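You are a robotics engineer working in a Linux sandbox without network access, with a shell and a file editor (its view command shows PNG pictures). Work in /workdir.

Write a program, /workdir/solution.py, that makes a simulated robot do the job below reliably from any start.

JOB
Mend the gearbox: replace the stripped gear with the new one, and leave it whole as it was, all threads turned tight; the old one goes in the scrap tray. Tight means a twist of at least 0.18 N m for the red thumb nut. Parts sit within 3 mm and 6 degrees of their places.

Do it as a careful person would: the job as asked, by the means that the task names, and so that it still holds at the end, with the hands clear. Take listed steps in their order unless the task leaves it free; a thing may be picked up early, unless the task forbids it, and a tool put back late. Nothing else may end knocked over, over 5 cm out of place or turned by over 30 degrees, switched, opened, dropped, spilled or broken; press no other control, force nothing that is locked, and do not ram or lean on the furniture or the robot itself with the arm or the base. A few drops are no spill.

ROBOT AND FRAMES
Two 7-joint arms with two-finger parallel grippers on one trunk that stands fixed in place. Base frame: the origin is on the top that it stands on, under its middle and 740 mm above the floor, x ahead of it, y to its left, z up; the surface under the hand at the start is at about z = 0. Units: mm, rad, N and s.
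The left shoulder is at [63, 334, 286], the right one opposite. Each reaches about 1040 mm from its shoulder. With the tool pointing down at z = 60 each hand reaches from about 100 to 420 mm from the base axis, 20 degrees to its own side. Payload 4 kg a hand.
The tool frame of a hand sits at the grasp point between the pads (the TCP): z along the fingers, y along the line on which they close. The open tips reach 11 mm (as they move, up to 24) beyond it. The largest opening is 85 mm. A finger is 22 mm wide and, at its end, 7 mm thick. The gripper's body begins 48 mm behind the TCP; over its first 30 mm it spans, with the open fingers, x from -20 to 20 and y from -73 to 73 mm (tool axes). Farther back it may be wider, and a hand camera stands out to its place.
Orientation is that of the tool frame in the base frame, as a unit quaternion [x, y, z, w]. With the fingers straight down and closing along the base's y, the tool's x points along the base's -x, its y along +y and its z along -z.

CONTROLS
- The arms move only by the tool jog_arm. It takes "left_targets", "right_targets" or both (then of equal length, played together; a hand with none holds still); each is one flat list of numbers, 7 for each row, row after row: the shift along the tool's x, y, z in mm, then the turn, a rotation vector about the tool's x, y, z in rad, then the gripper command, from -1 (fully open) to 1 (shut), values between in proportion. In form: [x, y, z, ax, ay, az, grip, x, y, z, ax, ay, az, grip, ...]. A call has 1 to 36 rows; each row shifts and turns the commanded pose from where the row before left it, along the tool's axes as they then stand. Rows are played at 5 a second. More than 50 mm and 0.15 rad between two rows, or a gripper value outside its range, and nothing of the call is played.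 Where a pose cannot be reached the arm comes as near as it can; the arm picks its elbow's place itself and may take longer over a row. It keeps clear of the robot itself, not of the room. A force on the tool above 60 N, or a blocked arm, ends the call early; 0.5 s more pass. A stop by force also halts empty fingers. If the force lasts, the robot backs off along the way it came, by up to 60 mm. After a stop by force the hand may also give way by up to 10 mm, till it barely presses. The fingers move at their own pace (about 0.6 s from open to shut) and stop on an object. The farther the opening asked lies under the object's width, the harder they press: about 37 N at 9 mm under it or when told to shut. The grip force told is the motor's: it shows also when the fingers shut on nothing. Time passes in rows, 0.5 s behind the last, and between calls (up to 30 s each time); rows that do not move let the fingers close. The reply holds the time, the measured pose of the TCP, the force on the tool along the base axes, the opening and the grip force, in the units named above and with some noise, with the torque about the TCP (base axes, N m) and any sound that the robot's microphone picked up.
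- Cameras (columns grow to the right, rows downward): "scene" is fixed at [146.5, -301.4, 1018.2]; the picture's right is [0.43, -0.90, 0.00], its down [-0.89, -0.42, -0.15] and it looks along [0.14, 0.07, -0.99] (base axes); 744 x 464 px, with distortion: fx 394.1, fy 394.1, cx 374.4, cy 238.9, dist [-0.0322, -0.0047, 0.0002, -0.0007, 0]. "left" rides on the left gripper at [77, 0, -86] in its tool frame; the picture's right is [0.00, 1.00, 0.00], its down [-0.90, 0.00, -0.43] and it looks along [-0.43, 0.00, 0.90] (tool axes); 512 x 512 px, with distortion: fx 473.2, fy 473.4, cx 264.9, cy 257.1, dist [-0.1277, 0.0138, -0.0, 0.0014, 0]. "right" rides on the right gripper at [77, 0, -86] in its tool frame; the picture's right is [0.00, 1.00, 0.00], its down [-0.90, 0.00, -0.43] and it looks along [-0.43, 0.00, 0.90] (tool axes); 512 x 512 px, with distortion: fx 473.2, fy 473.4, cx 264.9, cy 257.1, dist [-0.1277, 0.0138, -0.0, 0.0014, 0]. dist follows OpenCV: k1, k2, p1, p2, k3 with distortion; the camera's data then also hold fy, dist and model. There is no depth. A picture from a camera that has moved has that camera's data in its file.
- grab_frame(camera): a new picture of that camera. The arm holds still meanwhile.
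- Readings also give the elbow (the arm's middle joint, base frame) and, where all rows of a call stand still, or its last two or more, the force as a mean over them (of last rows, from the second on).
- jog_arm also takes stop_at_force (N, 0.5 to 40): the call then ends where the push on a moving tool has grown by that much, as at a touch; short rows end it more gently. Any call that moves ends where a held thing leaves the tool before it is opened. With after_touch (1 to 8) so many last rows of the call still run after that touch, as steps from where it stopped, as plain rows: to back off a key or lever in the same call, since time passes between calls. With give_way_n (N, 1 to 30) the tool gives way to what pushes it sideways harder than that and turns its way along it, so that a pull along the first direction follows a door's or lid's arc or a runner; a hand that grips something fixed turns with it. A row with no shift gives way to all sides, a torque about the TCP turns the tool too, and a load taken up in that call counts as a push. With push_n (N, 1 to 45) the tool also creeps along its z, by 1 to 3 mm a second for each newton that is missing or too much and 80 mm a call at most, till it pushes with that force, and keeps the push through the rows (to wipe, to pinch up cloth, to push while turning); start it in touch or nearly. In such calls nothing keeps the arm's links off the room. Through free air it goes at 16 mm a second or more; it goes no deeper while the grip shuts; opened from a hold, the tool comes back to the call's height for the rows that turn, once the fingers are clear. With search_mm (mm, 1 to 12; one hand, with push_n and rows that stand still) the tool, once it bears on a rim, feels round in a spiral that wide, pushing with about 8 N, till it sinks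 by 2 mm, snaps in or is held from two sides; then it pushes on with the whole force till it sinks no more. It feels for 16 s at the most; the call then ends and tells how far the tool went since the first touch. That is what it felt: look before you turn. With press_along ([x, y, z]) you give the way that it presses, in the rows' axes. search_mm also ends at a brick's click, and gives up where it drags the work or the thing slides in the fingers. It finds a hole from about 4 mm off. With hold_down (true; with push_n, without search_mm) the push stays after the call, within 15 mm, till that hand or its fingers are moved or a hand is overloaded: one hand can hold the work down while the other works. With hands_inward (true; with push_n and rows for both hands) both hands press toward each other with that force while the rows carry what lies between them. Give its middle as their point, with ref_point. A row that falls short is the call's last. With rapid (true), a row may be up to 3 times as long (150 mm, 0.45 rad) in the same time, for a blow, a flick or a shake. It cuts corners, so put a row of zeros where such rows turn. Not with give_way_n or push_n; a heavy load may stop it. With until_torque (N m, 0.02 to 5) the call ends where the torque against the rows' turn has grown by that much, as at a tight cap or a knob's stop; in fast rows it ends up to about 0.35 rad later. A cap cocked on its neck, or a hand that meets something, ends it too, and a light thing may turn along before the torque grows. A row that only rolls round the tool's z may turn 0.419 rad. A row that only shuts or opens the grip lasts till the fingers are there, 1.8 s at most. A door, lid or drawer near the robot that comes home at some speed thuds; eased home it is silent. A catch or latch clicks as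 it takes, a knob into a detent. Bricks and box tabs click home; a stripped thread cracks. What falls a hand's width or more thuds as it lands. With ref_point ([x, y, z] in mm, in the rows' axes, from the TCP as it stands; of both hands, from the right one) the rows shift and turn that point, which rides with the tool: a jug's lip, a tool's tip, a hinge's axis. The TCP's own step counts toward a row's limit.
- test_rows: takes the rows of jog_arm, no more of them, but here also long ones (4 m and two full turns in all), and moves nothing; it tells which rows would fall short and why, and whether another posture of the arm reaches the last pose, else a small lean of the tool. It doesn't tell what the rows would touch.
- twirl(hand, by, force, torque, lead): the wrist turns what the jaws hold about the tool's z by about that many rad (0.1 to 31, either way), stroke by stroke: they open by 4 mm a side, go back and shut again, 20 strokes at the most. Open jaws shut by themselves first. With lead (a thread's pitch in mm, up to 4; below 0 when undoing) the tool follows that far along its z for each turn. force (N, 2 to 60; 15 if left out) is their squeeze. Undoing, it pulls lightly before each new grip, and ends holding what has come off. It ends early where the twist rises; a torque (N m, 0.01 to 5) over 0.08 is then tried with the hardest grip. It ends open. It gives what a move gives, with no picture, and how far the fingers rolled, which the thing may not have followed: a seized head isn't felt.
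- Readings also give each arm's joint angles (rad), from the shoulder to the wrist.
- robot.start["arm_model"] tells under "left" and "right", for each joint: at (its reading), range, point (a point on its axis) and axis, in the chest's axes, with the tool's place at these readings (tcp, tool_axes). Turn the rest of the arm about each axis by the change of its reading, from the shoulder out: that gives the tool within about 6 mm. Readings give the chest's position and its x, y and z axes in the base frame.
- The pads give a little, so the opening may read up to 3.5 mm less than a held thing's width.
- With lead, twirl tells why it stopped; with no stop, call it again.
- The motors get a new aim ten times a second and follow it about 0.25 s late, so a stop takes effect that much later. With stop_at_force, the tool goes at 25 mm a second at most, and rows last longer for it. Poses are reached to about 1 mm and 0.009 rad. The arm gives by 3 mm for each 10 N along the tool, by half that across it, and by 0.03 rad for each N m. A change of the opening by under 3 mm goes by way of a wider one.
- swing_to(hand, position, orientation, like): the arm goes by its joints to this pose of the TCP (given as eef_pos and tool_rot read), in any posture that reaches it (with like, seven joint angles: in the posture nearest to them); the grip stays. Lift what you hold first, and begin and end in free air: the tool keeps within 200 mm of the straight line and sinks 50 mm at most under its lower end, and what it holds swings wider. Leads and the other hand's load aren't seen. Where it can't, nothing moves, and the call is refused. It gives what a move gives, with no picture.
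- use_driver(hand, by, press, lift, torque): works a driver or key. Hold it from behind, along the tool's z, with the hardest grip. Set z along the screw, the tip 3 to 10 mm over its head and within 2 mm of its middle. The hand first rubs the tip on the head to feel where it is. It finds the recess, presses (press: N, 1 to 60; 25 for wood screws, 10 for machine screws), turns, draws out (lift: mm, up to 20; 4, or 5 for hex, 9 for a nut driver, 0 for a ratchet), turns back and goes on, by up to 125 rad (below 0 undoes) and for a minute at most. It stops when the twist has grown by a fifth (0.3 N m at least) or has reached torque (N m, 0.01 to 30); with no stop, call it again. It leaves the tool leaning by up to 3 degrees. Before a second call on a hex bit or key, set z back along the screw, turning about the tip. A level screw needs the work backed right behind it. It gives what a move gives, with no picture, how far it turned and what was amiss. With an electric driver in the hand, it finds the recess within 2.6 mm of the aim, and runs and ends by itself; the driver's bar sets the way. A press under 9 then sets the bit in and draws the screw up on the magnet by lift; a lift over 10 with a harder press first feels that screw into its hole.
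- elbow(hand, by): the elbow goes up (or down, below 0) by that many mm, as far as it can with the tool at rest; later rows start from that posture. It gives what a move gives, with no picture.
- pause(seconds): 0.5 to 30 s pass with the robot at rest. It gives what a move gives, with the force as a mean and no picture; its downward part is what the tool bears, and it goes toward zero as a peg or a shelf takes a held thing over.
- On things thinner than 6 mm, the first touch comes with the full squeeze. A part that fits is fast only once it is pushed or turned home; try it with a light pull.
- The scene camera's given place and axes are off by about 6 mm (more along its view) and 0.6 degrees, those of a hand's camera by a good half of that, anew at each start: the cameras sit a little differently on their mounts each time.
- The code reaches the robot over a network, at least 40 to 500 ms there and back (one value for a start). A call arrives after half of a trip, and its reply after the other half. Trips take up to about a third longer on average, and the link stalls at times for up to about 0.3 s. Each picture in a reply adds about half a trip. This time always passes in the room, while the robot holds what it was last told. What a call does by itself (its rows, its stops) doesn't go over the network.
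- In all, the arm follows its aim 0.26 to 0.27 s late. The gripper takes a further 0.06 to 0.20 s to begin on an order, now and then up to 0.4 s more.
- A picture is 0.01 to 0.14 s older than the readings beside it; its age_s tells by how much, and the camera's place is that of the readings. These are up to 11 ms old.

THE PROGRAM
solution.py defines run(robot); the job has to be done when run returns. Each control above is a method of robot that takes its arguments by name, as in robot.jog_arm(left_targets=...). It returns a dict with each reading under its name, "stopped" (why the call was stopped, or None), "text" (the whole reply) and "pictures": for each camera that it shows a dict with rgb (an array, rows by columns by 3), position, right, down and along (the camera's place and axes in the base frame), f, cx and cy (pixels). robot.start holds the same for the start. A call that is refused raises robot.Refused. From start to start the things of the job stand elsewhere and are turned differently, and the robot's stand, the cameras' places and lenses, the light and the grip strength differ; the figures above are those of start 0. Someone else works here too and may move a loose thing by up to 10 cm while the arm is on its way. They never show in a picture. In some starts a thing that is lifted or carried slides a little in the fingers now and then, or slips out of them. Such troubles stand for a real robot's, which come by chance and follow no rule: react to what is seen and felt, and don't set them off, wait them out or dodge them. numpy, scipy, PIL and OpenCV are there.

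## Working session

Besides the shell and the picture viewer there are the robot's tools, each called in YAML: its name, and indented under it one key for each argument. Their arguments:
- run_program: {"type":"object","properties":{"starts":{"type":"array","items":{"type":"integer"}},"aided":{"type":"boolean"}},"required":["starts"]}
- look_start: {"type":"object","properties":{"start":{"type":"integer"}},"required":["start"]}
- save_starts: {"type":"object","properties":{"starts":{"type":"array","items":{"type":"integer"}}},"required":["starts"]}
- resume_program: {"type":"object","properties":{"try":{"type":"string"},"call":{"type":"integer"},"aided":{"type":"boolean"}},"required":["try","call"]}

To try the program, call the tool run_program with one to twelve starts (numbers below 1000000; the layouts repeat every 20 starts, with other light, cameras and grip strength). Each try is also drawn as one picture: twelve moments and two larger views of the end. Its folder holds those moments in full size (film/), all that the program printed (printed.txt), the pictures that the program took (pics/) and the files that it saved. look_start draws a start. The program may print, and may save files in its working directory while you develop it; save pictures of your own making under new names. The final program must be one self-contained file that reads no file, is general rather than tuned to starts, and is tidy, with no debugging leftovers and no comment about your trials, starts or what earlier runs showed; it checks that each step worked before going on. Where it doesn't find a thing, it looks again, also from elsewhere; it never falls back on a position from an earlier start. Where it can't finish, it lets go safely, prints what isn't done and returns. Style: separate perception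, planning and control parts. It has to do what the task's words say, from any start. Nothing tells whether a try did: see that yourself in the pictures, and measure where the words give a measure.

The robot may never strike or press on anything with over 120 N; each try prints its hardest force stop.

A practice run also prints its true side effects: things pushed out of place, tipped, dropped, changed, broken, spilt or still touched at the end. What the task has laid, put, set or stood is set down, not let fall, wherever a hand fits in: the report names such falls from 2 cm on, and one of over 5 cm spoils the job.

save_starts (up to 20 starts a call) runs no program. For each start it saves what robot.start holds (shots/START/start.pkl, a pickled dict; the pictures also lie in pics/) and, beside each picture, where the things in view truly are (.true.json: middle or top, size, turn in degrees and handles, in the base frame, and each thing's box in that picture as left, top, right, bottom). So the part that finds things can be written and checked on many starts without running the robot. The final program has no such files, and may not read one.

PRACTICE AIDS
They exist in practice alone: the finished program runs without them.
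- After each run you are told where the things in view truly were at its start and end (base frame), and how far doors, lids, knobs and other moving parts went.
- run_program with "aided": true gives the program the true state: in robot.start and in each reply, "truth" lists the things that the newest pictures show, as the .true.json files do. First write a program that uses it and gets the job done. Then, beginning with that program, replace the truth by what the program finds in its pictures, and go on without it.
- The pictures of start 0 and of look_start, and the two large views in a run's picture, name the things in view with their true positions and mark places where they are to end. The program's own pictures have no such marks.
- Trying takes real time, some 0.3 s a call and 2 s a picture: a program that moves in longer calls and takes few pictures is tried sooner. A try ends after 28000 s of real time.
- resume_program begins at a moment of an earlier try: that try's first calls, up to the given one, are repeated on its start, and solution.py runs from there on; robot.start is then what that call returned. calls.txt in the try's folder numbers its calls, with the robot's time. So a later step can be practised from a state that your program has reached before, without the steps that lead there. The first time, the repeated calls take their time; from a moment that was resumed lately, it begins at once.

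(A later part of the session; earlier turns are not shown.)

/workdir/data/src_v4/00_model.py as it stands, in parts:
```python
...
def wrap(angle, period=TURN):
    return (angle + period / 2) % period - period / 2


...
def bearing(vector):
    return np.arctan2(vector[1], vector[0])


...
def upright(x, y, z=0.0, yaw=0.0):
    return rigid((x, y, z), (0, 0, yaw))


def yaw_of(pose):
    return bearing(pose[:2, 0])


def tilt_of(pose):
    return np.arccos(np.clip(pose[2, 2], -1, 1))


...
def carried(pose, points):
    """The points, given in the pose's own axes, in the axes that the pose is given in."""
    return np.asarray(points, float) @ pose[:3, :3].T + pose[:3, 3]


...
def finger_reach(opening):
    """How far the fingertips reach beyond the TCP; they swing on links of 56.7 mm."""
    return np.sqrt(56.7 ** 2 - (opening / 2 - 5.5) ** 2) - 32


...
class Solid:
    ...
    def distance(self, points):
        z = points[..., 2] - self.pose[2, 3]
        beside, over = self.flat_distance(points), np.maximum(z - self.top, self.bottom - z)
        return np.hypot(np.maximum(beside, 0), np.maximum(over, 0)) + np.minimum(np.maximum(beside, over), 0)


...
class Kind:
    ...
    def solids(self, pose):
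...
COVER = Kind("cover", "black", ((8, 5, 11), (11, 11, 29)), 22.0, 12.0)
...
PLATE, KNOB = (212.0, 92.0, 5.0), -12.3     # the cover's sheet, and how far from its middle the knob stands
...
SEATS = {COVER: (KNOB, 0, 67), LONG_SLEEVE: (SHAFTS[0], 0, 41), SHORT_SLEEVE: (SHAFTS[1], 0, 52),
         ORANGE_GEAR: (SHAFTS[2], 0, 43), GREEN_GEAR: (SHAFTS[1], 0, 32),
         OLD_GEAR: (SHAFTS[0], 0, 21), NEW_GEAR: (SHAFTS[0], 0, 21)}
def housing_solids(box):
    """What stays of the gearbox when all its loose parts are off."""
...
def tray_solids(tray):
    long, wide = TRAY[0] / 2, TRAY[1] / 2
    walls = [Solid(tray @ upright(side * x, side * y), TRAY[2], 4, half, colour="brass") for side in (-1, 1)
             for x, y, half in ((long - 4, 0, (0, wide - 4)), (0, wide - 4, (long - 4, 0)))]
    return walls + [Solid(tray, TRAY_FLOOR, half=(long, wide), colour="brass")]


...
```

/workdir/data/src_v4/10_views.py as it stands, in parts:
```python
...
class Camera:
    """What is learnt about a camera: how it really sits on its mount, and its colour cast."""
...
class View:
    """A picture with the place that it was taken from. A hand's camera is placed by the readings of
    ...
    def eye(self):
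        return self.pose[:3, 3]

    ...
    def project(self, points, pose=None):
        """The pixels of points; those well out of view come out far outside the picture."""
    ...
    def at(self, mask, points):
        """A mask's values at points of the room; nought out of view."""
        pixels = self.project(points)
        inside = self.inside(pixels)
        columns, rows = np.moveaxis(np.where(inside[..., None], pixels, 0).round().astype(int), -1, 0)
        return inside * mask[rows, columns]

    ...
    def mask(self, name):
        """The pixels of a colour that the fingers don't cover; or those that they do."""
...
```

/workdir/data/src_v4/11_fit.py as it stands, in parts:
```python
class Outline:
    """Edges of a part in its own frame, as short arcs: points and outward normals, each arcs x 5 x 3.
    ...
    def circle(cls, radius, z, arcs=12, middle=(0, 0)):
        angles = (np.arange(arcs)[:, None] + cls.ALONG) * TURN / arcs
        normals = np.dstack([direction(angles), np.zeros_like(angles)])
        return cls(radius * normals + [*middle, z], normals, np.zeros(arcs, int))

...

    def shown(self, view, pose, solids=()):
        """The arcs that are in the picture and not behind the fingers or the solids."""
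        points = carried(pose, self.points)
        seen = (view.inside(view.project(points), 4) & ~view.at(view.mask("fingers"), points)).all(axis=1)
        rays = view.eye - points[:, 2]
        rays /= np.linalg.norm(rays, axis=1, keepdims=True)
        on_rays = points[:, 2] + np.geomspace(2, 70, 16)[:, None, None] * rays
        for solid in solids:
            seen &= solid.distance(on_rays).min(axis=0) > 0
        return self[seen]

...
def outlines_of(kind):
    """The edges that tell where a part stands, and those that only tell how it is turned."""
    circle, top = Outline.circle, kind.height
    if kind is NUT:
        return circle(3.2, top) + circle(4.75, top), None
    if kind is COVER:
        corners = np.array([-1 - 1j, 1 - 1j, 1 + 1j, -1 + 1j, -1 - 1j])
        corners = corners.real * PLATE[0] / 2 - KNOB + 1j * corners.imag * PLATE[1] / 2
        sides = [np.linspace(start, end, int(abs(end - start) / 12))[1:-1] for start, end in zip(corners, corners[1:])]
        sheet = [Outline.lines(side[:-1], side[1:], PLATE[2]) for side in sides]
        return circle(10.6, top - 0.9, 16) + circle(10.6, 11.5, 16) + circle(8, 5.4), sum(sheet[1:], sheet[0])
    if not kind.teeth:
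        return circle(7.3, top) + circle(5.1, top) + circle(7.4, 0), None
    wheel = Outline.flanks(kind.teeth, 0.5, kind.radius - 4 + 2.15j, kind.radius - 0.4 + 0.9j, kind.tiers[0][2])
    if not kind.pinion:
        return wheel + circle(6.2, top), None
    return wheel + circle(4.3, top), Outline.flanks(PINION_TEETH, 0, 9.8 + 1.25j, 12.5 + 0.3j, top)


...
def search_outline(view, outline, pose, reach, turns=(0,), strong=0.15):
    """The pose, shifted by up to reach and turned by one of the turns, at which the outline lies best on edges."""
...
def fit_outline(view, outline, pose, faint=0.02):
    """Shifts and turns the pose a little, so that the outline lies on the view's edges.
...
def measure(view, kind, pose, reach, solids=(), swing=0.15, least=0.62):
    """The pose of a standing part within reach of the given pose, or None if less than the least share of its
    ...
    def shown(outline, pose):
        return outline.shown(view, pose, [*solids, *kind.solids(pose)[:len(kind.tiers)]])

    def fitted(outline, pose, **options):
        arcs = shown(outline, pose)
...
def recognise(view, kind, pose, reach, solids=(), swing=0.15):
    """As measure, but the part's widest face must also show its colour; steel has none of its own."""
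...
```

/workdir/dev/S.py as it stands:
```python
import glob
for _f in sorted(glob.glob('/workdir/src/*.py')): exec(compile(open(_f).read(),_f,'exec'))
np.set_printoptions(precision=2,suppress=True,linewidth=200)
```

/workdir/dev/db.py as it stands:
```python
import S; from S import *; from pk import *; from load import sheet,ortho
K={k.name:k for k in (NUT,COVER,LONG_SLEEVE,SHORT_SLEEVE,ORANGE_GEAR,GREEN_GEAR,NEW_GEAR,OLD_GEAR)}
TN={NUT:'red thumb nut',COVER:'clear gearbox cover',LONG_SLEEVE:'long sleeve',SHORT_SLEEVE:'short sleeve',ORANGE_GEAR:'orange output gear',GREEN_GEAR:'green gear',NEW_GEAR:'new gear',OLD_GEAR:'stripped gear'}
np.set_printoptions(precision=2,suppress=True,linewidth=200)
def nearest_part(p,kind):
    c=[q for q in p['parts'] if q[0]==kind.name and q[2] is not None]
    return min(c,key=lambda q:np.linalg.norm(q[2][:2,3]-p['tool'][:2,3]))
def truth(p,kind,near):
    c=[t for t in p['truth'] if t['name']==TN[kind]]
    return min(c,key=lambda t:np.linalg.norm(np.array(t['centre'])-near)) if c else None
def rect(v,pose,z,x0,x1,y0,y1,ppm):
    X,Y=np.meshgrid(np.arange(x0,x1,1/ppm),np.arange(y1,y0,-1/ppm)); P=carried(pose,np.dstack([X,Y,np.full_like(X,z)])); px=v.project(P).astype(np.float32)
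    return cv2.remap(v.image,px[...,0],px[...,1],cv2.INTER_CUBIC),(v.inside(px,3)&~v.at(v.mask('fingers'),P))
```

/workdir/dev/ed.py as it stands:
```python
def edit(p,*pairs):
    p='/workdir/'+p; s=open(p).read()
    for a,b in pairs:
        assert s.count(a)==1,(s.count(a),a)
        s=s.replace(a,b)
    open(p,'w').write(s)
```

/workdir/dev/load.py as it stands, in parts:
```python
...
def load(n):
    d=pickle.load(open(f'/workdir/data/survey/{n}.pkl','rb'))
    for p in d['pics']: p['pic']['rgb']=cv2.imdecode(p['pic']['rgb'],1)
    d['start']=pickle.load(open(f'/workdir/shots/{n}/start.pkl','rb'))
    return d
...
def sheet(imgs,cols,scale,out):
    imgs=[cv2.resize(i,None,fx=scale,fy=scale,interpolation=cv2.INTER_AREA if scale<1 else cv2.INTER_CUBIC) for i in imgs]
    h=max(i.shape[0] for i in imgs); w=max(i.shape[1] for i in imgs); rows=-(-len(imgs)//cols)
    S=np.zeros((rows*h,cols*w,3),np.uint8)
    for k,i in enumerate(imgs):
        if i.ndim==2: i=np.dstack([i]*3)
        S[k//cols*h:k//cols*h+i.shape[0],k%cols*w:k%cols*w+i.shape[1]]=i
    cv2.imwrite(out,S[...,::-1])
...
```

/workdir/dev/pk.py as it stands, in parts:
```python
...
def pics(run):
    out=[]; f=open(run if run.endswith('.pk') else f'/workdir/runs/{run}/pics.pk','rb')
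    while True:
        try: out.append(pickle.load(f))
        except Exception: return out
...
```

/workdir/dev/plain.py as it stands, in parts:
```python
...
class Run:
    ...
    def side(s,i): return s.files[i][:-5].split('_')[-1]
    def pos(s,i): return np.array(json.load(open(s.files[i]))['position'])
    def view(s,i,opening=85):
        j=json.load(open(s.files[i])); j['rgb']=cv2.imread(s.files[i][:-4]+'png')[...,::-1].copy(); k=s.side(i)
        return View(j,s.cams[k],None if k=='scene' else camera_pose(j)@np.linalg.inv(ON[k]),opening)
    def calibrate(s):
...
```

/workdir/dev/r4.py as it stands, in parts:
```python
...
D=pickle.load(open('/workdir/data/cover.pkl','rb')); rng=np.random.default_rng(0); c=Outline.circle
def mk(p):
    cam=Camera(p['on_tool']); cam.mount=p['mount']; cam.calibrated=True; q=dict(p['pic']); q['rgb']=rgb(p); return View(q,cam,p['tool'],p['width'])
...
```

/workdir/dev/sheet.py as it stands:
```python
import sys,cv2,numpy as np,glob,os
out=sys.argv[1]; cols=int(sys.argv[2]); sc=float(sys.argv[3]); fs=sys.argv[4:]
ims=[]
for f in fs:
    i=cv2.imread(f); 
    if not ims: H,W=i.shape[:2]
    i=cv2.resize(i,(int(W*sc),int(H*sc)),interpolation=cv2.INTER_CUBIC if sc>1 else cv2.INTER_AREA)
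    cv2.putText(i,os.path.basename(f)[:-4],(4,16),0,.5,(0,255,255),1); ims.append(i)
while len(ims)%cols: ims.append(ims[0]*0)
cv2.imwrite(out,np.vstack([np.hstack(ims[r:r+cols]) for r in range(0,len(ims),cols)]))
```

```bash
cd /workdir/dev; sed -i "s/^def mk(p):/D=[p for p in D if 'on_tool' in p]; print(len(D))\ndef mk(p):/" r4.py; time python3 r4.py
```

```text
207
('inse', False, np.True_) 19
   A   n22 share min 0.86 p10 0.86 med 0.91 | ex 0.46 sd 0.34 max 1.16| ey 0.01 sd 0.44
   B   n16 share min 0.75 p10 0.75 med 0.88 | ex 0.24 sd 0.35 max 1.01| ey 0.01 sd 0.44
   B2  n25 share min 0.72 p10 0.80 med 0.84 | ex 0.11 sd 0.34 max 0.83| ey 0.00 sd 0.45
   B3  n27 share min 0.78 p10 0.80 med 0.85 | ex -0.11 sd 0.35 max 0.81| ey 0.00 sd 0.45
   C   n38 share min 0.54 p10 0.59 med 0.66 | ex -0.34 sd 0.53 max 1.30| ey 0.00 sd 0.54
('inse', True, np.True_) 22
   A   n19 share min 0.44 p10 0.50 med 0.64 | ex 0.01 sd 0.58 max 2.03| ey 0.05 sd 0.40
   B   n15 share min 0.54 p10 0.62 med 0.69 | ex -0.02 sd 0.66 max 2.30| ey 0.04 sd 0.40
   B2  n21 share min 0.55 p10 0.63 med 0.76 | ex -0.04 sd 0.63 max 2.09| ey 0.05 sd 0.40
   B3  n14 share min 0.31 p10 0.34 med 0.50 | ex 0.22 sd 0.89 max 2.11| ey 0.31 sd 0.84
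   C   n32 share min 0.56 p10 0.58 med 0.62 | ex -0.24 sd 0.63 max 1.84| ey 0.09 sd 0.38
('park', False, np.False_) 35
   A   n20 share min 0.70 p10 0.73 med 0.80 | ex -0.29 sd 0.50 max 1.03| ey 0.13 sd 0.40
   B   n14 share min 1.00 p10 1.00 med 1.00 | ex 0.25 sd 0.37 max 1.23| ey 0.13 sd 0.41
   B2  n25 share min 0.96 p10 1.00 med 1.00 | ex 0.12 sd 0.37 max 1.07| ey 0.14 sd 0.41
   B3  n27 share min 0.96 p10 1.00 med 1.00 | ex -0.05 sd 0.37 max 0.91| ey 0.14 sd 0.41
   C   n36 share min 0.58 p10 0.64 med 0.69 | ex -0.37 sd 0.50 max 1.22| ey 0.13 sd 0.44
('pick', False, np.False_) 61
   A   n20 share min 0.62 p10 0.75 med 0.85 | ex -0.13 sd 0.63 max 1.11| ey 0.02 sd 0.41
   B   n14 share min 0.80 p10 0.93 med 1.00 | ex 0.16 sd 0.34 max 0.86| ey 0.02 sd 0.40
   B2  n25 share min 0.75 p10 0.88 med 1.00 | ex 0.04 sd 0.33 max 0.92| ey 0.02 sd 0.40
   B3  n26 share min 0.85 p10 0.85 med 0.96 | ex -0.13 sd 0.33 max 1.12| ey 0.02 sd 0.41
   C   n36 share min 0.46 p10 0.61 med 0.67 | ex -0.42 sd 0.49 max 1.52| ey 0.02 sd 0.47
('pick', False, np.True_) 36
   A   n22 share min 0.86 p10 0.90 med 0.95 | ex 0.39 sd 0.17 max 0.75| ey 0.13 sd 0.35
   B   n16 share min 0.75 p10 0.83 med 0.88 | ex 0.17 sd 0.18 max 0.53| ey 0.13 sd 0.36
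   B2  n25 share min 0.75 p10 0.76 med 0.84 | ex 0.02 sd 0.17 max 0.36| ey 0.13 sd 0.36
   B3  n26 share min 0.77 p10 0.81 med 0.85 | ex -0.19 sd 0.18 max 0.54| ey 0.13 sd 0.36
   C   n38 share min 0.46 p10 0.56 med 0.63 | ex -0.54 sd 0.25 max 0.99| ey 0.14 sd 0.45
('pick', True, np.False_) 29
   A   n19 share min 0.55 p10 0.56 med 0.63 | ex -0.27 sd 0.45 max 1.17| ey -0.02 sd 0.48
   B   n15 share min 0.64 p10 0.67 med 0.71 | ex -0.12 sd 0.39 max 0.73| ey -0.02 sd 0.48
   B2  n21 share min 0.53 p10 0.62 med 0.74 | ex -0.28 sd 0.48 max 1.45| ey -0.03 sd 0.50
   B3  n14 share min 0.36 p10 0.38 med 0.50 | ex 0.01 sd 0.52 max 1.05| ey 0.14 sd 0.63
   C   n33 share min 0.53 p10 0.55 med 0.69 | ex -0.51 sd 0.44 max 1.21| ey -0.02 sd 0.48
real	0m25.320s
user	0m25.332s
sys	0m0.172s
```

```bash
cd /workdir/dev; python3 - <<'E'
from ed import edit
edit('src/11_fit.py',
('''    def shown(self, view, pose, solids=()):
        """The arcs that are in the picture and not behind the fingers or the solids."""
''','''    def shown(self, view, pose, solids=(), dark=()):
        """The arcs that are in the picture, not behind the fingers or the solids, and not in front of dark solids."""
'''),
('''        rays /= np.linalg.norm(rays, axis=1, keepdims=True)
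        on_rays = points[:, 2] + np.geomspace(2, 70, 16)[:, None, None] * rays
        for solid in solids:
            seen &= solid.distance(on_rays).min(axis=0) > 0
''','''        steps = np.geomspace(2, 70, 16)[:, None, None] * rays / np.linalg.norm(rays, axis=1, keepdims=True)
        for solid, way in chain(product(solids, [1]), product(dark, [-1])):
            seen &= solid.distance(points[:, 2] + way * steps).min(axis=0) > 0
'''),
('''        return outline.shown(view, pose, [*solids, *kind.solids(pose)[:len(kind.tiers)]])

''','''        own = kind.solids(pose)[:len(kind.tiers)]
        return outline.shown(view, pose, [*solids, *own], dark=own if kind is COVER else ())

'''))
E
cat > r5.py <<'E'
from db import *
import sys
D=[p for p in pickle.load(open('/workdir/data/cover.pkl','rb')) if 'on_tool' in p]; rng=np.random.default_rng(0); c=Outline.circle
def mk(p):
    cam=Camera(p['on_tool']); cam.mount=p['mount']; cam.calibrated=True; q=dict(p['pic']); q['rgb']=rgb(p); return View(q,cam,p['tool'],p['width'])
V={(r,zt,zb,n):c(r,zt,24)+c(r,zb,24)+(c(8,5.4) if n else c(8,5.4)[:0]) for r,zt,zb,n in eval(sys.argv[1])}
res={k:[] for k in V}; tags=[]; ims=[]
for p in D:
    t=p['true']
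    if t['tilt']>1: continue
    v=mk(p); T=upright(*t['centre'][:2],t['foot_top_z'][0],np.radians(t['yaw']))@upright(KNOB,0)
    q=nearest_part(p,COVER)[2] if p['load'] is None else p['tool']@p['held']
    if np.linalg.norm((q-T)[:3,3])>4: continue
    T[2,3]=q[2,3]; st=T@upright(*rng.uniform(-2,2,2)); tags.append(('held' if p['load'] else 'free','high' if T[2,3]>20 else 'low'))
    for k,o in V.items():
        sh=lambda P:o.shown(v,P,COVER.solids(P)[:2],COVER.solids(P)[:2])
        s=search_outline(v,sh(st),st,4); a=sh(s); f,on=fit_outline(v,a,s); e=(f-T)[:3,3]@p['tool'][:3,:3]
        res[k].append((on.mean(),e[0],e[1],len(on)))
        if k==list(V)[0] and p['load'] and len(ims)<12 and rng.random()<.35:
            K=3; im=cv2.resize(np.clip(v.image**.6*9,0,255).astype(np.uint8)[...,::-1],None,fx=K,fy=K,interpolation=cv2.INTER_CUBIC).copy()
            for pts,oo in zip(v.project(carried(f,a.points)),on):
                for w in pts: cv2.circle(im,tuple(((w+.5)*K-.5).round().astype(int).tolist()),1,(0,255,0) if oo else (0,0,255),-1)
            ims.append(im[860:1280,620:1000])
for g in sorted(set(tags)):
    m=np.array([t==g for t in tags]); print(g,m.sum())
    for k in V:
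        r=np.array(res[k])[m]; print('   %-22s n%d share min %.2f p10 %.2f med %.2f | ex %.2f sd %.2f max %.2f| ey %.2f sd %.2f'%(k,np.median(r[:,3]),r[:,0].min(),*np.percentile(r[:,0],(10,50)),r[:,1].mean(),r[:,1].std(),np.abs(r[:,1]).max(),r[:,2].mean(),r[:,2].std()))
ims=(ims+[ims[0]*0]*8)[:8]; cv2.imwrite('/tmp/a.png',np.vstack([np.hstack(ims[:4]),np.hstack(ims[4:])]))
E
time python3 r5.py "[(10.8,27.8,12,1),(10.8,27.8,12,0),(10.8,27.5,11.7,1),(10.6,28.1,11.5,1),(10.7,27.7,11.5,1),(10.7,27.9,11.9,1)]"
```

```text
('free', 'high') 55
   (10.8, 27.8, 12, 1)    n22 share min 0.73 p10 0.73 med 0.82 | ex -0.03 sd 0.25 max 0.83| ey 0.09 sd 0.40
   (10.8, 27.8, 12, 0)    n22 share min 0.73 p10 0.73 med 0.82 | ex -0.03 sd 0.25 max 0.83| ey 0.09 sd 0.40
   (10.8, 27.5, 11.7, 1)  n22 share min 0.73 p10 0.75 med 0.82 | ex -0.22 sd 0.26 max 0.86| ey 0.09 sd 0.40
   (10.6, 28.1, 11.5, 1)  n16 share min 0.78 p10 0.88 med 0.94 | ex 0.14 sd 0.27 max 0.91| ey 0.08 sd 0.40
   (10.7, 27.7, 11.5, 1)  n19 share min 0.75 p10 0.79 med 0.89 | ex -0.08 sd 0.27 max 0.78| ey 0.08 sd 0.39
   (10.7, 27.9, 11.9, 1)  n19 share min 0.70 p10 0.80 med 0.89 | ex 0.04 sd 0.27 max 0.88| ey 0.08 sd 0.39
('free', 'low') 96
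   (10.8, 27.8, 12, 1)    n22 share min 0.77 p10 0.86 med 1.00 | ex -0.05 sd 0.36 max 1.00| ey 0.06 sd 0.41
   (10.8, 27.8, 12, 0)    n22 share min 0.77 p10 0.86 med 1.00 | ex -0.05 sd 0.36 max 1.00| ey 0.06 sd 0.41
   (10.8, 27.5, 11.7, 1)  n22 share min 0.73 p10 0.86 med 1.00 | ex -0.20 sd 0.36 max 1.18| ey 0.06 sd 0.41
   (10.6, 28.1, 11.5, 1)  n17 share min 0.83 p10 0.94 med 1.00 | ex 0.10 sd 0.36 max 1.12| ey 0.07 sd 0.41
   (10.7, 27.7, 11.5, 1)  n18 share min 0.79 p10 0.89 med 1.00 | ex -0.07 sd 0.36 max 1.13| ey 0.06 sd 0.41
   (10.7, 27.9, 11.9, 1)  n18 share min 0.79 p10 0.89 med 1.00 | ex 0.04 sd 0.37 max 1.05| ey 0.06 sd 0.41
('held', 'high') 22
   (10.8, 27.8, 12, 1)    n17 share min 0.44 p10 0.89 med 1.00 | ex -0.14 sd 0.65 max 2.25| ey 0.11 sd 0.45
   (10.8, 27.8, 12, 0)    n14 share min 0.64 p10 0.78 med 1.00 | ex -0.26 sd 0.74 max 2.35| ey 0.06 sd 0.39
   (10.8, 27.5, 11.7, 1)  n10 share min 0.44 p10 0.71 med 0.94 | ex -0.23 sd 0.63 max 1.58| ey 0.08 sd 0.47
   (10.6, 28.1, 11.5, 1)  n16 share min 0.43 p10 0.83 med 0.94 | ex -0.09 sd 0.57 max 1.79| ey 0.12 sd 0.47
   (10.7, 27.7, 11.5, 1)  n17 share min 0.75 p10 0.77 med 0.94 | ex -0.23 sd 0.55 max 1.46| ey 0.07 sd 0.39
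   (10.7, 27.9, 11.9, 1)  n17 share min 0.75 p10 0.89 med 1.00 | ex -0.16 sd 0.53 max 1.54| ey 0.06 sd 0.39
('held', 'low') 29
   (10.8, 27.8, 12, 1)    n17 share min 0.74 p10 0.83 med 0.94 | ex -0.27 sd 0.39 max 1.00| ey -0.04 sd 0.49
   (10.8, 27.8, 12, 0)    n13 share min 0.73 p10 0.79 med 0.93 | ex -0.40 sd 0.48 max 1.45| ey -0.04 sd 0.50
   (10.8, 27.5, 11.7, 1)  n10 share min 0.64 p10 0.72 med 0.82 | ex -0.31 sd 0.39 max 1.09| ey -0.05 sd 0.49
   (10.6, 28.1, 11.5, 1)  n16 share min 0.81 p10 0.88 med 0.93 | ex -0.22 sd 0.38 max 0.93| ey -0.03 sd 0.48
   (10.7, 27.7, 11.5, 1)  n17 share min 0.76 p10 0.83 med 0.89 | ex -0.35 sd 0.40 max 1.00| ey -0.03 sd 0.49
   (10.7, 27.9, 11.9, 1)  n17 share min 0.78 p10 0.88 med 0.94 | ex -0.26 sd 0.39 max 0.96| ey -0.04 sd 0.48
real	0m28.329s
user	0m28.374s
sys	0m0.144s
```

View /tmp/a.png

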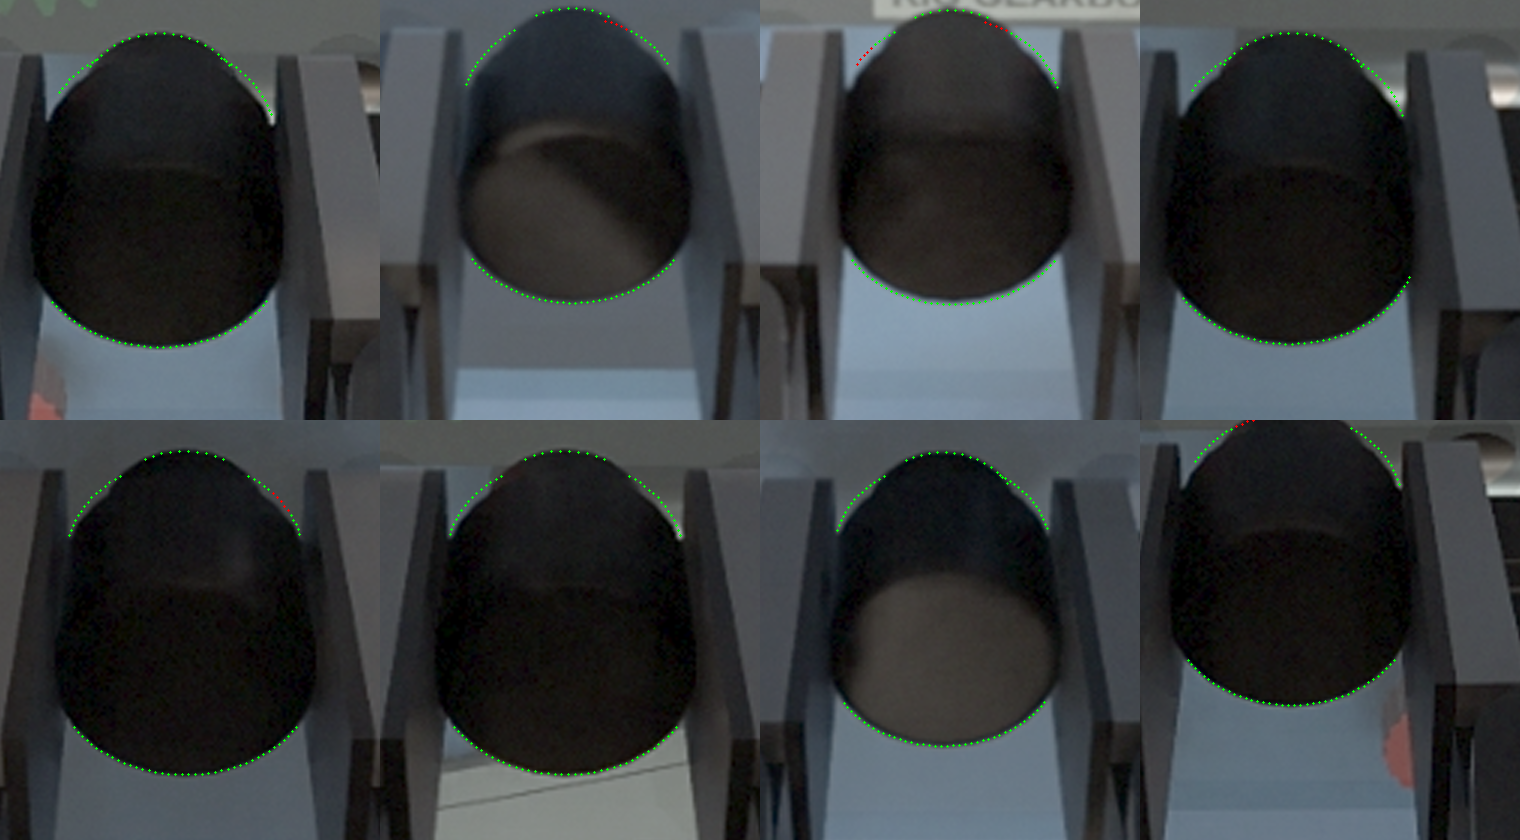

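```bash
cd /workdir/dev; python3 - <<'E'
from ed import edit
edit('src/11_fit.py',
('''        return circle(10.6, top - 0.9, 16) + circle(10.6, 11.5, 16) + circle(8, 5.4), sum(sheet[1:], sheet[0])
''','''        return circle(10.7, top - 1.1, 24) + circle(10.7, 11.9, 24) + circle(8, 5.4), sum(sheet[1:], sheet[0])
'''))
E
cat > r6.py <<'E'
from db import *
import sys,collections
rec=[]; _f=S.fit_outline
def fo(*a,**k):
    r=_f(*a,**k); rec.append(r[1].mean()); return r
S.fit_outline=fo
res=collections.defaultdict(list); rng=np.random.default_rng(1)
for f in sorted(glob.glob('/workdir/data/r02[679]/*.pk'))[int(sys.argv[1])::2]:
    cams={}
    for p in pics(f):
        if p['cam']=='scene' or p['mount'] is None or np.allclose(p['mount'],np.eye(4)) or 'on_tool' not in p: continue
        tag=p['tag'].split('/')
        if len(tag)<3 or 'find' in p['tag'] or not tag[1].startswith('bring:'): continue
        kind=K[tag[1].split(':')[1]]; step=tag[-1].split(':')[0]
        if step not in('pick_up','park','insert','screw_on','scrap') or (p['load'] and step in ('scrap','park')): continue
        try: me=nearest_part(p,kind)
        except ValueError: continue
        q=me[2] if p['load'] is None else p['tool']@p['held']; t=truth(p,kind,q[:3,3])
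        if t is None or 'centre' not in t or t['tilt']>2 or tilt_of(q)>.05: continue
        T=upright(*t['centre'][:2],t['foot_top_z'][0],np.radians(t['yaw']))@upright(KNOB*(kind is COVER),0)
        if np.linalg.norm((q-T)[:3,3])>2.5: continue
        cam=cams.setdefault(p['cam'],Camera(p['on_tool'])); cam.mount=p['mount']; cam.calibrated=True; d=dict(p['pic']); d['rgb']=rgb(p); v=View(d,cam,p['tool'],p['width'])
        solids=[] if p['load'] else housing_solids(p['box'])+tray_solids(p['tray'])+[s for o in p['parts'] if o is not me and o[1] not in('hand','lost') for s in K[o[0]].solids(o[2])]
        rec.clear(); st=q@upright(*rng.uniform(-1,1,2)); r=measure(v,kind,st,4,least=.45 if kind is COVER else .62) if p['load'] else recognise(v,kind,st,8 if T[2,3]<10 else 3,solids)
        e=(np.nan,np.nan) if r is None else ((r-T)[:3,3]@p['tool'][:3,:3])[:2]
        res[kind.name,'held' if p['load'] else 'table' if T[2,3]<2 else 'tray' if T[2,3]<6 else 'seat'].append((r is None,rec[0] if rec else 0,rec[-1] if rec else 0,*e,os.path.basename(f)[:-3],p['n']))
pickle.dump(dict(res),open(f'/tmp/r6_{sys.argv[1]}.pkl','wb'))
E
cat > r7.py <<'E'
import pickle,numpy as np
a,b=[pickle.load(open(f'/tmp/r6_{i}.pkl','rb')) for i in (0,1)]
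for k in sorted(a):
    L=a[k]+b.get(k,[]); r=np.array([x[:5] for x in L],float)
    print('%-14s %-5s n%3d miss %2d | share min %.2f p3 %.2f med %.2f | 2nd min %.2f p3 %.2f| ex %.2f sd %.2f max %.1f ey sd %.2f max %.1f'%(*k,len(r),r[:,0].sum(),r[:,1].min(),*np.percentile(r[:,1],(3,50)),r[:,2].min(),np.percentile(r[:,2],3),np.nanmean(r[:,3]),np.nanstd(r[:,3]),np.nanmax(abs(r[:,3])),np.nanstd(r[:,4]),np.nanmax(abs(r[:,4]))),[(x[5],x[6]) for x in L if x[0]][:4])
E
(python3 r6.py 0 &) ; python3 r6.py 1; sleep 20; while pgrep -f r6.py >/dev/null; do sleep 3; done; python3 r7.py
```

```text
cover          held  n 50 miss  0 | share min 0.78 p3 0.81 med 0.94 | 2nd min 0.54 p3 0.63| ex -0.25 sd 0.40 max 1.0 ey sd 0.45 max 0.9 []
cover          seat  n 56 miss  0 | share min 0.70 p3 0.77 med 0.89 | 2nd min 0.67 p3 0.75| ex 0.03 sd 0.27 max 0.9 ey sd 0.39 max 0.9 []
cover          table n 95 miss  1 | share min 0.79 p3 0.85 med 1.00 | 2nd min 0.10 p3 0.75| ex 0.03 sd 0.35 max 1.0 ey sd 0.41 max 1.2 [('027_start44', 60)]
green gear     held  n 55 miss  0 | share min 0.73 p3 0.79 med 0.90 | 2nd min 0.73 p3 0.79| ex -0.14 sd 0.32 max 1.0 ey sd 0.34 max 0.7 []
green gear     seat  n 51 miss  0 | share min 0.89 p3 0.92 med 0.98 | 2nd min 0.89 p3 0.92| ex -0.08 sd 0.27 max 0.6 ey sd 0.22 max 0.5 []
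green gear     table n 96 miss  0 | share min 0.92 p3 0.95 med 1.00 | 2nd min 0.92 p3 0.95| ex 0.11 sd 0.30 max 0.8 ey sd 0.29 max 0.7 []
long sleeve    held  n 41 miss  0 | share min 0.67 p3 0.68 med 0.86 | 2nd min 0.67 p3 0.68| ex -0.14 sd 0.36 max 0.9 ey sd 0.30 max 0.8 []
long sleeve    seat  n 56 miss  0 | share min 0.67 p3 0.76 med 0.92 | 2nd min 0.67 p3 0.76| ex -0.04 sd 0.40 max 0.9 ey sd 0.20 max 0.6 []
long sleeve    table n 78 miss  1 | share min 0.53 p3 0.73 med 0.92 | 2nd min 0.53 p3 0.73| ex 0.33 sd 0.31 max 1.1 ey sd 0.32 max 0.7 [('026_start30', 69)]
new gear       held  n 53 miss  0 | share min 0.80 p3 0.86 med 0.97 | 2nd min 0.80 p3 0.86| ex -0.13 sd 0.31 max 0.8 ey sd 0.30 max 0.7 []
new gear       seat  n 24 miss  0 | share min 0.91 p3 0.95 med 0.98 | 2nd min 0.91 p3 0.95| ex -0.10 sd 0.34 max 0.5 ey sd 0.25 max 0.8 []
new gear       table n 59 miss  0 | share min 0.95 p3 0.98 med 1.00 | 2nd min 0.95 p3 0.98| ex -0.03 sd 0.34 max 0.6 ey sd 0.34 max 0.7 []
orange gear    held  n 54 miss  0 | share min 0.79 p3 0.81 med 0.95 | 2nd min 0.79 p3 0.81| ex -0.11 sd 0.40 max 1.6 ey sd 0.33 max 0.6 []
orange gear    seat  n 53 miss  0 | share min 0.83 p3 0.88 med 0.94 | 2nd min 0.83 p3 0.88| ex 0.00 sd 0.34 max 0.7 ey sd 0.20 max 0.6 []
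orange gear    table n 85 miss  0 | share min 0.83 p3 0.92 med 0.98 | 2nd min 0.83 p3 0.92| ex 0.03 sd 0.27 max 0.7 ey sd 0.39 max 0.9 []
orange gear    tray  n  1 miss  0 | share min 0.97 p3 0.97 med 0.97 | 2nd min 0.97 p3 0.97| ex 0.19 sd 0.00 max 0.2 ey sd 0.00 max 0.2 []
short sleeve   held  n 41 miss  0 | share min 0.68 p3 0.69 med 0.90 | 2nd min 0.68 p3 0.69| ex -0.10 sd 0.32 max 0.7 ey sd 0.37 max 0.9 []
short sleeve   seat  n 52 miss  0 | share min 0.68 p3 0.81 med 0.98 | 2nd min 0.68 p3 0.81| ex -0.06 sd 0.32 max 0.8 ey sd 0.18 max 0.5 []
short sleeve   table n 67 miss  0 | share min 0.72 p3 0.76 med 0.93 | 2nd min 0.72 p3 0.76| ex -0.10 sd 0.36 max 0.8 ey sd 0.31 max 0.8 []
stripped gear  held  n 16 miss  0 | share min 0.79 p3 0.79 med 0.82 | 2nd min 0.79 p3 0.79| ex -0.79 sd 1.27 max 2.5 ey sd 1.42 max 2.4 []
stripped gear  seat  n 27 miss  0 | share min 0.73 p3 0.73 med 0.79 | 2nd min 0.73 p3 0.73| ex -0.14 sd 0.66 max 1.2 ey sd 1.84 max 2.4 []
stripped gear  table n 35 miss  0 | share min 0.84 p3 0.84 med 0.84 | 2nd min 0.84 p3 0.84| ex -0.73 sd 1.19 max 2.6 ey sd 1.61 max 2.9 []
stripped gear  tray  n 32 miss  0 | share min 0.75 p3 0.78 med 0.83 | 2nd min 0.75 p3 0.78| ex -0.18 sd 1.17 max 2.3 ey sd 1.74 max 2.7 []
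thumb nut      held  n119 miss  0 | share min 0.83 p3 0.92 med 1.00 | 2nd min 0.83 p3 0.92| ex -0.15 sd 0.37 max 1.0 ey sd 0.33 max 0.8 []
thumb nut      seat  n  1 miss  0 | share min 1.00 p3 1.00 med 1.00 | 2nd min 1.00 p3 1.00| ex 0.95 sd 0.00 max 0.9 ey sd 0.00 max 0.2 []
thumb nut      table n213 miss  0 | share min 0.62 p3 0.79 med 1.00 | 2nd min 0.62 p3 0.79| ex -0.02 sd 0.32 max 0.9 ey sd 0.37 max 1.0 []
```

```bash
cd /workdir/dev; cat > r8.py <<'E'
from plain import *
import sys
R=Run('030_start'+sys.argv[1]).calibrate(); seat=R.box@upright(*SEATS[COVER]); print('seat',seat[:3,3],np.degrees(yaw_of(seat)))
ims=[]
for i in R.ids[38:]:
    v=R.view(i,22)
    if v.tool is None: continue
    t=v.tool; 
    q=t@upright(0,0,0); z=t[2,3]-finger_reach(22)-12
    best=None
    for fl in (0,np.pi):
        p=upright(*t[:2,3],z,bearing(t[:2,1])+fl); m=measure(v,COVER,p,4,least=.45)
        if m is not None and v.at(v.mask('black'),carried(m,(0,0,29))):
            print(i,'tool',t[:3,3],'head %.1f'%np.degrees(bearing(t[:2,1])),'in tool',(np.linalg.inv(t)@m)[:3,3],'dyaw %.1f'%np.degrees(wrap(yaw_of(m)-yaw_of(p))))
E
python3 r8.py 100; python3 r8.py 106
```

```text
seat [ 251.44 -159.24   67.01] -44.97372017441321
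704 tool [ 264.93 -173.16  120.49] head -157.4 in tool [-0.95 -0.12 36.43] dyaw -7.5
724 tool [271.06 126.62  37.7 ] head -76.9 in tool [ 1.02  0.48 36.43] dyaw 0.2
724 tool [271.06 126.62  37.7 ] head -76.9 in tool [ 1.02  0.48 36.43] dyaw 0.2
730 tool [ 251.45 -157.6   136.22] head 135.1 in tool [ 1.03  0.33 36.43] dyaw 0.1
730 tool [ 251.45 -157.6   136.22] head 135.1 in tool [ 1.03  0.33 36.43] dyaw 0.1
776 tool [271.85 128.33  36.56] head -75.9 in tool [-0.68  0.47 36.43] dyaw 0.1
776 tool [271.85 128.33  36.56] head -75.9 in tool [-0.68  0.47 36.43] dyaw 0.1
781 tool [ 250.16 -159.98  137.82] head 135.0 in tool [-0.67  0.41 36.43] dyaw 0.1
781 tool [ 250.16 -159.98  137.82] head 135.0 in tool [-0.67  0.41 36.43] dyaw 0.2
seat [ 214.84 -123.04   67.  ] -44.96677258120692
200 tool [302.39 -72.82 122.36] head -85.0 in tool [ 1.53 -0.73 36.43] dyaw -7.3
696 tool [ 203.18 -111.11  128.  ] head -135.2 in tool [ 2.41 -0.38 36.43] dyaw -1.3
744 tool [ 228.51 -138.59  120.27] head -157.7 in tool [ 2.31  0.12 36.43] dyaw -0.0
744 tool [ 228.51 -138.59  120.27] head -157.7 in tool [ 2.31  0.12 36.43] dyaw -7.0
815 tool [271.05 199.23  36.91] head -121.6 in tool [-1.06  0.61 36.44] dyaw -0.7
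815 tool [271.05 199.23  36.91] head -121.6 in tool [-1.06  0.61 36.44] dyaw -0.7
821 tool [ 218.66 -122.25  139.4 ] head 135.1 in tool [ 2.16  0.41 36.43] dyaw -5.7
821 tool [ 218.66 -122.25  139.4 ] head 135.1 in tool [ 2.16  0.41 36.43] dyaw -5.8
950 tool [271.59 201.41  37.05] head -127.3 in tool [-0.08  0.69 36.43] dyaw 0.0
950 tool [271.59 201.41  37.05] head -127.3 in tool [-0.08  0.69 36.43] dyaw 0.0
956 tool [ 214.89 -126.18  137.23] head 135.2 in tool [-0.1   0.61 36.43] dyaw -0.0
956 tool [ 214.89 -126.18  137.23] head 135.2 in tool [-0.1   0.61 36.43] dyaw 0.0
```

```bash
cd /workdir/dev; cat > r9.py <<'E'
from plain import *
R=Run('030_start100').calibrate(); seat=R.box@upright(*SEATS[COVER])
old={}; 
for f in sorted(glob.glob('/workdir/data/src_v4/*.py')): exec(compile(open(f).read(),f,'exec'),old)
print([i for i in R.ids if 700<i<800])
for i in (724,730,776,781):
    v=R.view(i,22); t=v.tool; z=t[2,3]-finger_reach(22)-12
    for dx in (-1.5,-.7,0,.7,1.5):
        p=upright(*carried(t,(dx,0,36))[:2],z,bearing(t[:2,1]))
        a=measure(v,COVER,p,4,least=.45); o=old['outlines_of'](old['COVER'])[0]; sh=lambda P:o.shown(v,P,COVER.solids(P)[:2]); s=search_outline(v,sh(p),p,4); b,on=fit_outline(v,sh(s),s)
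        print(i,dx,(np.linalg.inv(t)@a)[:2,3],'old',(np.linalg.inv(t)@b)[:2,3],'%.2f'%on.mean())
E
python3 r9.py; cd ..; P=data/030_start100; python3 dev/sheet.py /tmp/a.png 3 1 $P/724_left.png $P/730_left.png $P/781_left.png
```

```text
[704, 709, 712, 724, 730, 760, 764, 767, 776, 781, 795]
724 -1.5 [1.03 0.51] old [1.46 0.57] 0.63
724 -0.7 [1.04 0.5 ] old [1.13 0.51] 0.68
724 0 [1.03 0.51] old [1.46 0.57] 0.63
724 0.7 [1.02 0.49] old [1.09 0.5 ] 0.63
724 1.5 [1.03 0.51] old [1.46 0.57] 0.63
730 -1.5 [1.02 0.33] old [1.29 0.36] 0.68
730 -0.7 [0.99 0.36] old [1.28 0.37] 0.68
730 0 [1.02 0.33] old [1.29 0.36] 0.68
730 0.7 [0.99 0.36] old [1.28 0.34] 0.68
730 1.5 [1.02 0.33] old [1.29 0.36] 0.68
776 -1.5 [-0.67  0.44] old [-0.53  0.5 ] 0.58
776 -0.7 [-0.63  0.46] old [-0.52  0.48] 0.58
776 0 [-0.67  0.44] old [-0.53  0.5 ] 0.58
776 0.7 [-0.67  0.46] old [-0.52  0.49] 0.58
776 1.5 [-0.67  0.44] old [-0.53  0.5 ] 0.58
781 -1.5 [-0.68  0.41] old [-0.58  0.33] 0.68
781 -0.7 [-0.68  0.42] old [-0.58  0.37] 0.68
781 0 [-0.68  0.41] old [-0.58  0.33] 0.68
781 0.7 [-0.67  0.42] old [-0.58  0.36] 0.68
781 1.5 [-0.68  0.41] old [-0.58  0.33] 0.68
```

View /tmp/a.png

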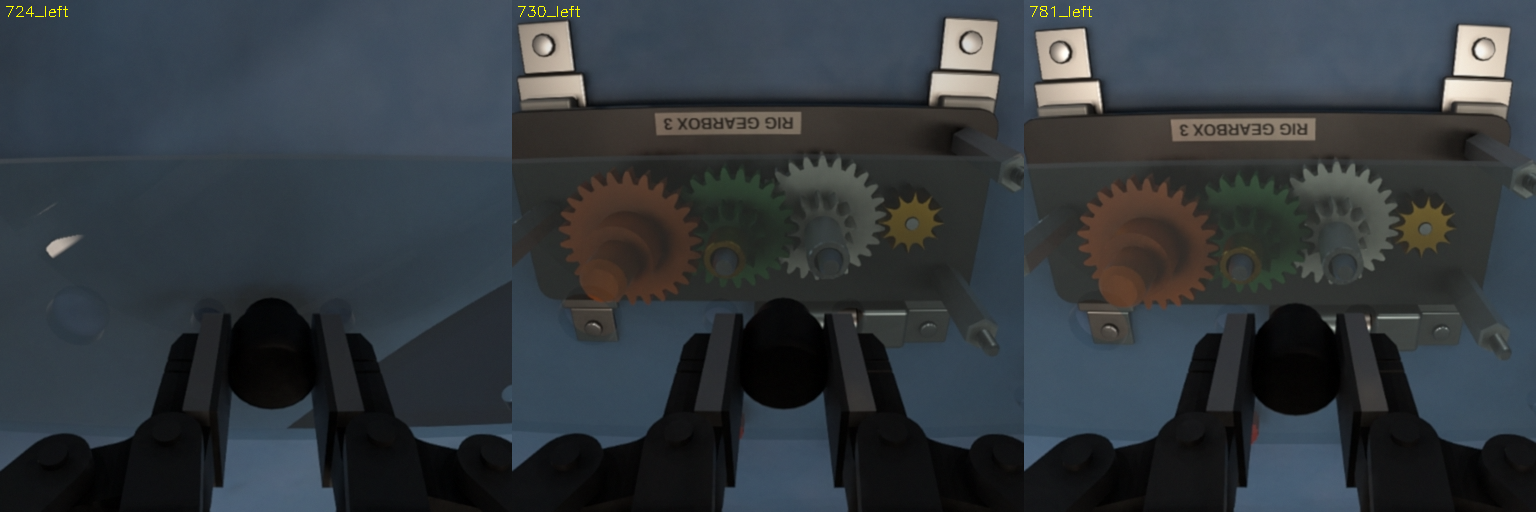

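```bash
cd /workdir/data; python3 - <<'E'
import glob,re,collections
st=collections.defaultdict(list)
for f in sorted(glob.glob('r02[4-9]/*.txt')):
    L=open(f).read().split('\n'); buf=[]
    for l in L:
        buf.append(l)
        if re.search(r'#\d+\s+pick_up',l): buf=[l]
        if re.search(r'#\d+\s+insert',l):
            m=re.search(r'pick_up \w+ ([a-z ]+)<',buf[0])
            if not m: continue
            n=sum(' press ' in b for b in buf); st[m.group(1)].append((n,'short' in l))
            if m.group(1)=='cover' and n:
                print(f,n,l[-60:]); 
                for b in buf[1:]:
                    if 'hold' in b or 'reply' in b: print('     ',b[8:170])
for k,v in st.items(): print(k,collections.Counter(v))
E
```

```text
r024/024_start19.txt 3  RAISED Retry('the cover stopped 10.9 mm short of its seat')
      744       hold cover w 22.3 d [1.8 0.6] dyaw 0.10 pose[212.5  55.2  99.5] y-89.7 t0.4 TRUE [213.0, 44.0, 114.0] y-90.0 t0
      752    reply [214.9  61.2 114.2] F [-0.5 -1.5  0.8] w 22.3 stopped in row 11 (right hand): touch
      755    reply [215.8  61.2 114.1] F [-2.9 -1.9  1.5] w 22.3 stopped in row 4 (right hand): touch
      758    reply [216.3  61.2 114.2] F [-2.3 -3.2  1.9] w 22.3 stopped in row 4 (right hand): touch
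      761    reply [216.8  61.1 114.2] F [-2.  -3.2  1.4] w 22.3 stopped in row 4 (right hand): touch
r024/024_start19.txt 1 1351.7 #811   insert right -> None
      795       hold cover w 21.8 d [1.3 0.5] dyaw 0.03 pose[215.9  57.8  97.6] y-89.9 t0.4 TRUE [216.0, 46.0, 112.0] y-90.0 t0
      803    reply [214.5  60.6 106.2] F [ 0.3 -0.9 -1.6] w 21.8 stopped in row 18 (right hand): touch
      806    reply [214.3  60.7 102.7] F [ 2.6 -3.2  1.7] w 21.8 stopped in row 4 (right hand): touch
r026/026_start28.txt 3 t RAISED Retry('the cover stopped 2.3 mm short of its seat')
      986       hold cover w 21.6 UNSEEN pose[ 214.3 -289.6  103.4] y-89.7 t0.2 TRUE [214.0, -302.0, 115.0] y-89.0 t0
      995    reply [ 213.3 -291.   114.1] F [-0.5  0.3 -0.7] w 22.1 stopped in row 13 (left hand): touch
      998    reply [ 212.5 -290.8  113.7] F [-0.5  0.1  2.1] w 22.1 stopped in row 6 (left hand): touch
      1003    reply [ 213.9 -291.   106.9] F [0.1 1.7 1.2] w 21.7 stopped in row 5 (left hand): touch
      1006    reply [ 213.5 -291.1  106.5] F [0.2 0.9 0.1] w 21.7 stopped in row 4 (left hand): touch
r027/027_start44.txt 1 1582.1 #991   insert left -> None
      973       hold cover w 21.9 d [0.3 0. ] dyaw -0.01 pose[ 213.5 -288.4  103.4] y-90.3 t0.3 TRUE [214.0, -300.0, 118.0] y-90.0 t0
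      981    reply [ 215.6 -291.1  112.9] F [ 0.3  0.8 -1. ] w 21.9 stopped in row 12 (left hand): touch
r027/027_start45.txt 3 t RAISED Retry('the cover stopped 3.6 mm short of its seat')
      1910       hold cover w 21.7 UNSEEN pose[ 214.7 -239.4  101.8] y-90.1 t0.6 TRUE [216.0, -252.0, 112.0] y-87.0 t1
      1915    reply [ 215.2 -240.7  124.6] F [ 0.3 -0.5 -0.8] w 21.7 stopped in row 6 (left hand): touch
      1919    reply [ 214.3 -240.   118.7] F [-1.7  0.5  2.3] w 21.7 stopped in row 5 (left hand): touch
      1922    reply [ 215.  -239.9  114.7] F [0.5 0.9 0. ] w 21.7 stopped in row 6 (left hand): touch
      1928    reply [ 214.  -240.7  107.1] F [0.6 0.7 2. ] w 21.7 stopped in row 4 (left hand): touch
r027/027_start45.txt 3 t RAISED Retry('the cover stopped 5.0 mm short of its seat')
      2072       hold cover w 21.5 UNSEEN pose[ 214.6 -239.7  100.8] y-90.3 t0.1 TRUE [215.0, -252.0, 110.0] y-93.0 t1
      2077    reply [ 214.  -240.2  119.7] F [-0.3  0.3  0.1] w 21.5 stopped in row 9 (left hand): touch
      2081    reply [ 213.9 -240.7  110.1] F [-1.2  0.4 -1.5] w 21.5 stopped in row 6 (left hand): touch
      2084    reply [ 214.  -241.   108.5] F [-1.2 -0.3  0.7] w 21.5 stopped in row 4 (left hand): touch
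      2087    reply [ 214.1 -241.   108.1] F [-1.8  0.  -0.3] w 21.5 stopped in row 5 (left hand): touch
new gear Counter({(0, False): 38, (2, False): 2, (1, False): 1})
green gear Counter({(0, False): 45, (1, False): 3})
orange gear Counter({(0, False): 45})
long sleeve Counter({(0, False): 37, (2, False): 1})
short sleeve Counter({(0, False): 26, (0, True): 6, (1, False): 5, (2, False): 1})
cover Counter({(0, False): 41, (3, True): 4, (1, False): 2})
```

```bash
cd /workdir/dev; python3 - <<'E'
from plain import *
for n in ('111','103'):
    R=Run('030_start'+n)
    print(n,' '.join('%d%s(%d,%d,%d)'%(i,R.side(i)[0],*R.pos(i)) for i in R.ids[(78 if n=='111' else 50):]))
E
```

```text
111 707l(198,-112,177) 711l(198,-112,144) 721l(199,-111,113) 726l(291,-241,203) 750l(294,-242,206) 755l(305,106,191) 759l(305,107,164) 766l(306,106,123) 772l(194,-214,225) 787l(198,-213,224) 792l(176,-70,185) 795l(176,-70,147) 807l(178,-68,115) 817l(222,-67,222) 831l(164,-67,186) 835l(163,-68,186) 838l(164,-69,148) 850l(161,-70,116) 861l(219,-67,224) 908l(156,-307,185) 911l(157,-304,149) 928l(188,-275,328) 933l(156,-299,181) 939l(280,-341,172) 945l(248,-208,172) 950l(246,-336,166) 953l(247,-335,129) 966l(246,-337,96) 977l(250,-60,170) 981l(232,-46,186) 984l(233,-45,148) 994l(230,-43,116) 1005l(258,-14,224) 1064l(251,-15,186) 1068l(248,-15,149) 1080l(251,-18,116) 1091l(363,-165,224) 1105l(162,-73,188) 1109l(162,-72,186) 1113l(160,-69,147) 1126l(164,-72,115) 1136l(364,-166,224)
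103 464l(564,-31,199) 469l(234,-332,212) 492l(530,94,184) 496l(235,-295,218) 519l(433,112,184) 527r(404,220,181) 531r(404,220,155) 544r(406,216,122) 551r(284,-583,185) 560r(284,-583,184) 562r(284,-583,184) 569l(200,-2,183) 573l(200,-1,156) 583l(202,0,122) 591l(175,-127,284) 597l(165,81,171) 602l(193,30,171) 606l(251,31,171) 610l(276,83,171) 614l(241,131,171) 624l(112,44,180) 629l(116,21,179) 634l(173,-117,204) 638l(218,17,156) 642l(188,102,157) 647l(201,0,184) 651l(201,0,157) 665l(200,0,122) 670l(222,-297,216) 685l(222,-298,215) 689l(530,95,184) 693l(530,94,157) 706l(530,93,122) 714l(502,108,328) 719l(411,100,171) 723l(461,69,171) 727l(511,100,171) 731l(505,158,171) 737l(452,180,170) 743l(528,90,184) 747l(528,90,157) 759l(529,90,121) 764l(219,-332,216) 776l(206,-74,185) 781l(207,-75,184) 784l(207,-74,157) 793l(206,-74,122) 798l(220,-333,214) 812l(221,-333,215) 817l(565,-10,199) 821l(565,-10,194) 835l(564,-10,136) 840l(223,-369,230) 850l(226,-371,229) 854l(408,-274,182) 858l(408,-274,161) 870l(408,-275,121) 876l(214,-299,214) 884l(214,-299,214) 888l(441,-148,175) 892l(439,-149,142) 905l(440,-148,115) 910l(245,-330,210) 922l(244,-329,207) 927l(263,-13,191) 931l(263,-12,166) 941l(263,-13,122) 948l(365,-25,312) 952l(231,57,175) 957l(266,9,175) 961l(325,18,175) 965l(343,74,175) 970l(301,116,175) 975l(257,-9,192) 979l(258,-10,166) 992l(259,-9,123) 997l(138,-239,223) 1011l(138,-240,224) 1017l(271,-123,186) 1021l(270,-124,149) 1026l(130,-139,242) 1031l(140,-195,242) 1036l(196,-214,241) 1040l(237,-171,241) 1045l(218,-117,241) 1050l(264,-163,312) 1054l(215,-21,170) 1059l(241,-73,170) 1063l(299,-74,169) 1067l(327,-22,170) 1072l(292,24,170) 1077l(324,-83,185) 1080l(325,-84,148) 1088l(325,-83,115) 1099l(231,-101,223) 1171l(364,-126,186) 1174l(363,-125,149) 1184l(364,-125,116) 1196l(288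,-96,224) 1254l(400,-230,187) 1258l(399,-229,150) 1270l(400,-230,115) 1281l(264,-285,222)
```

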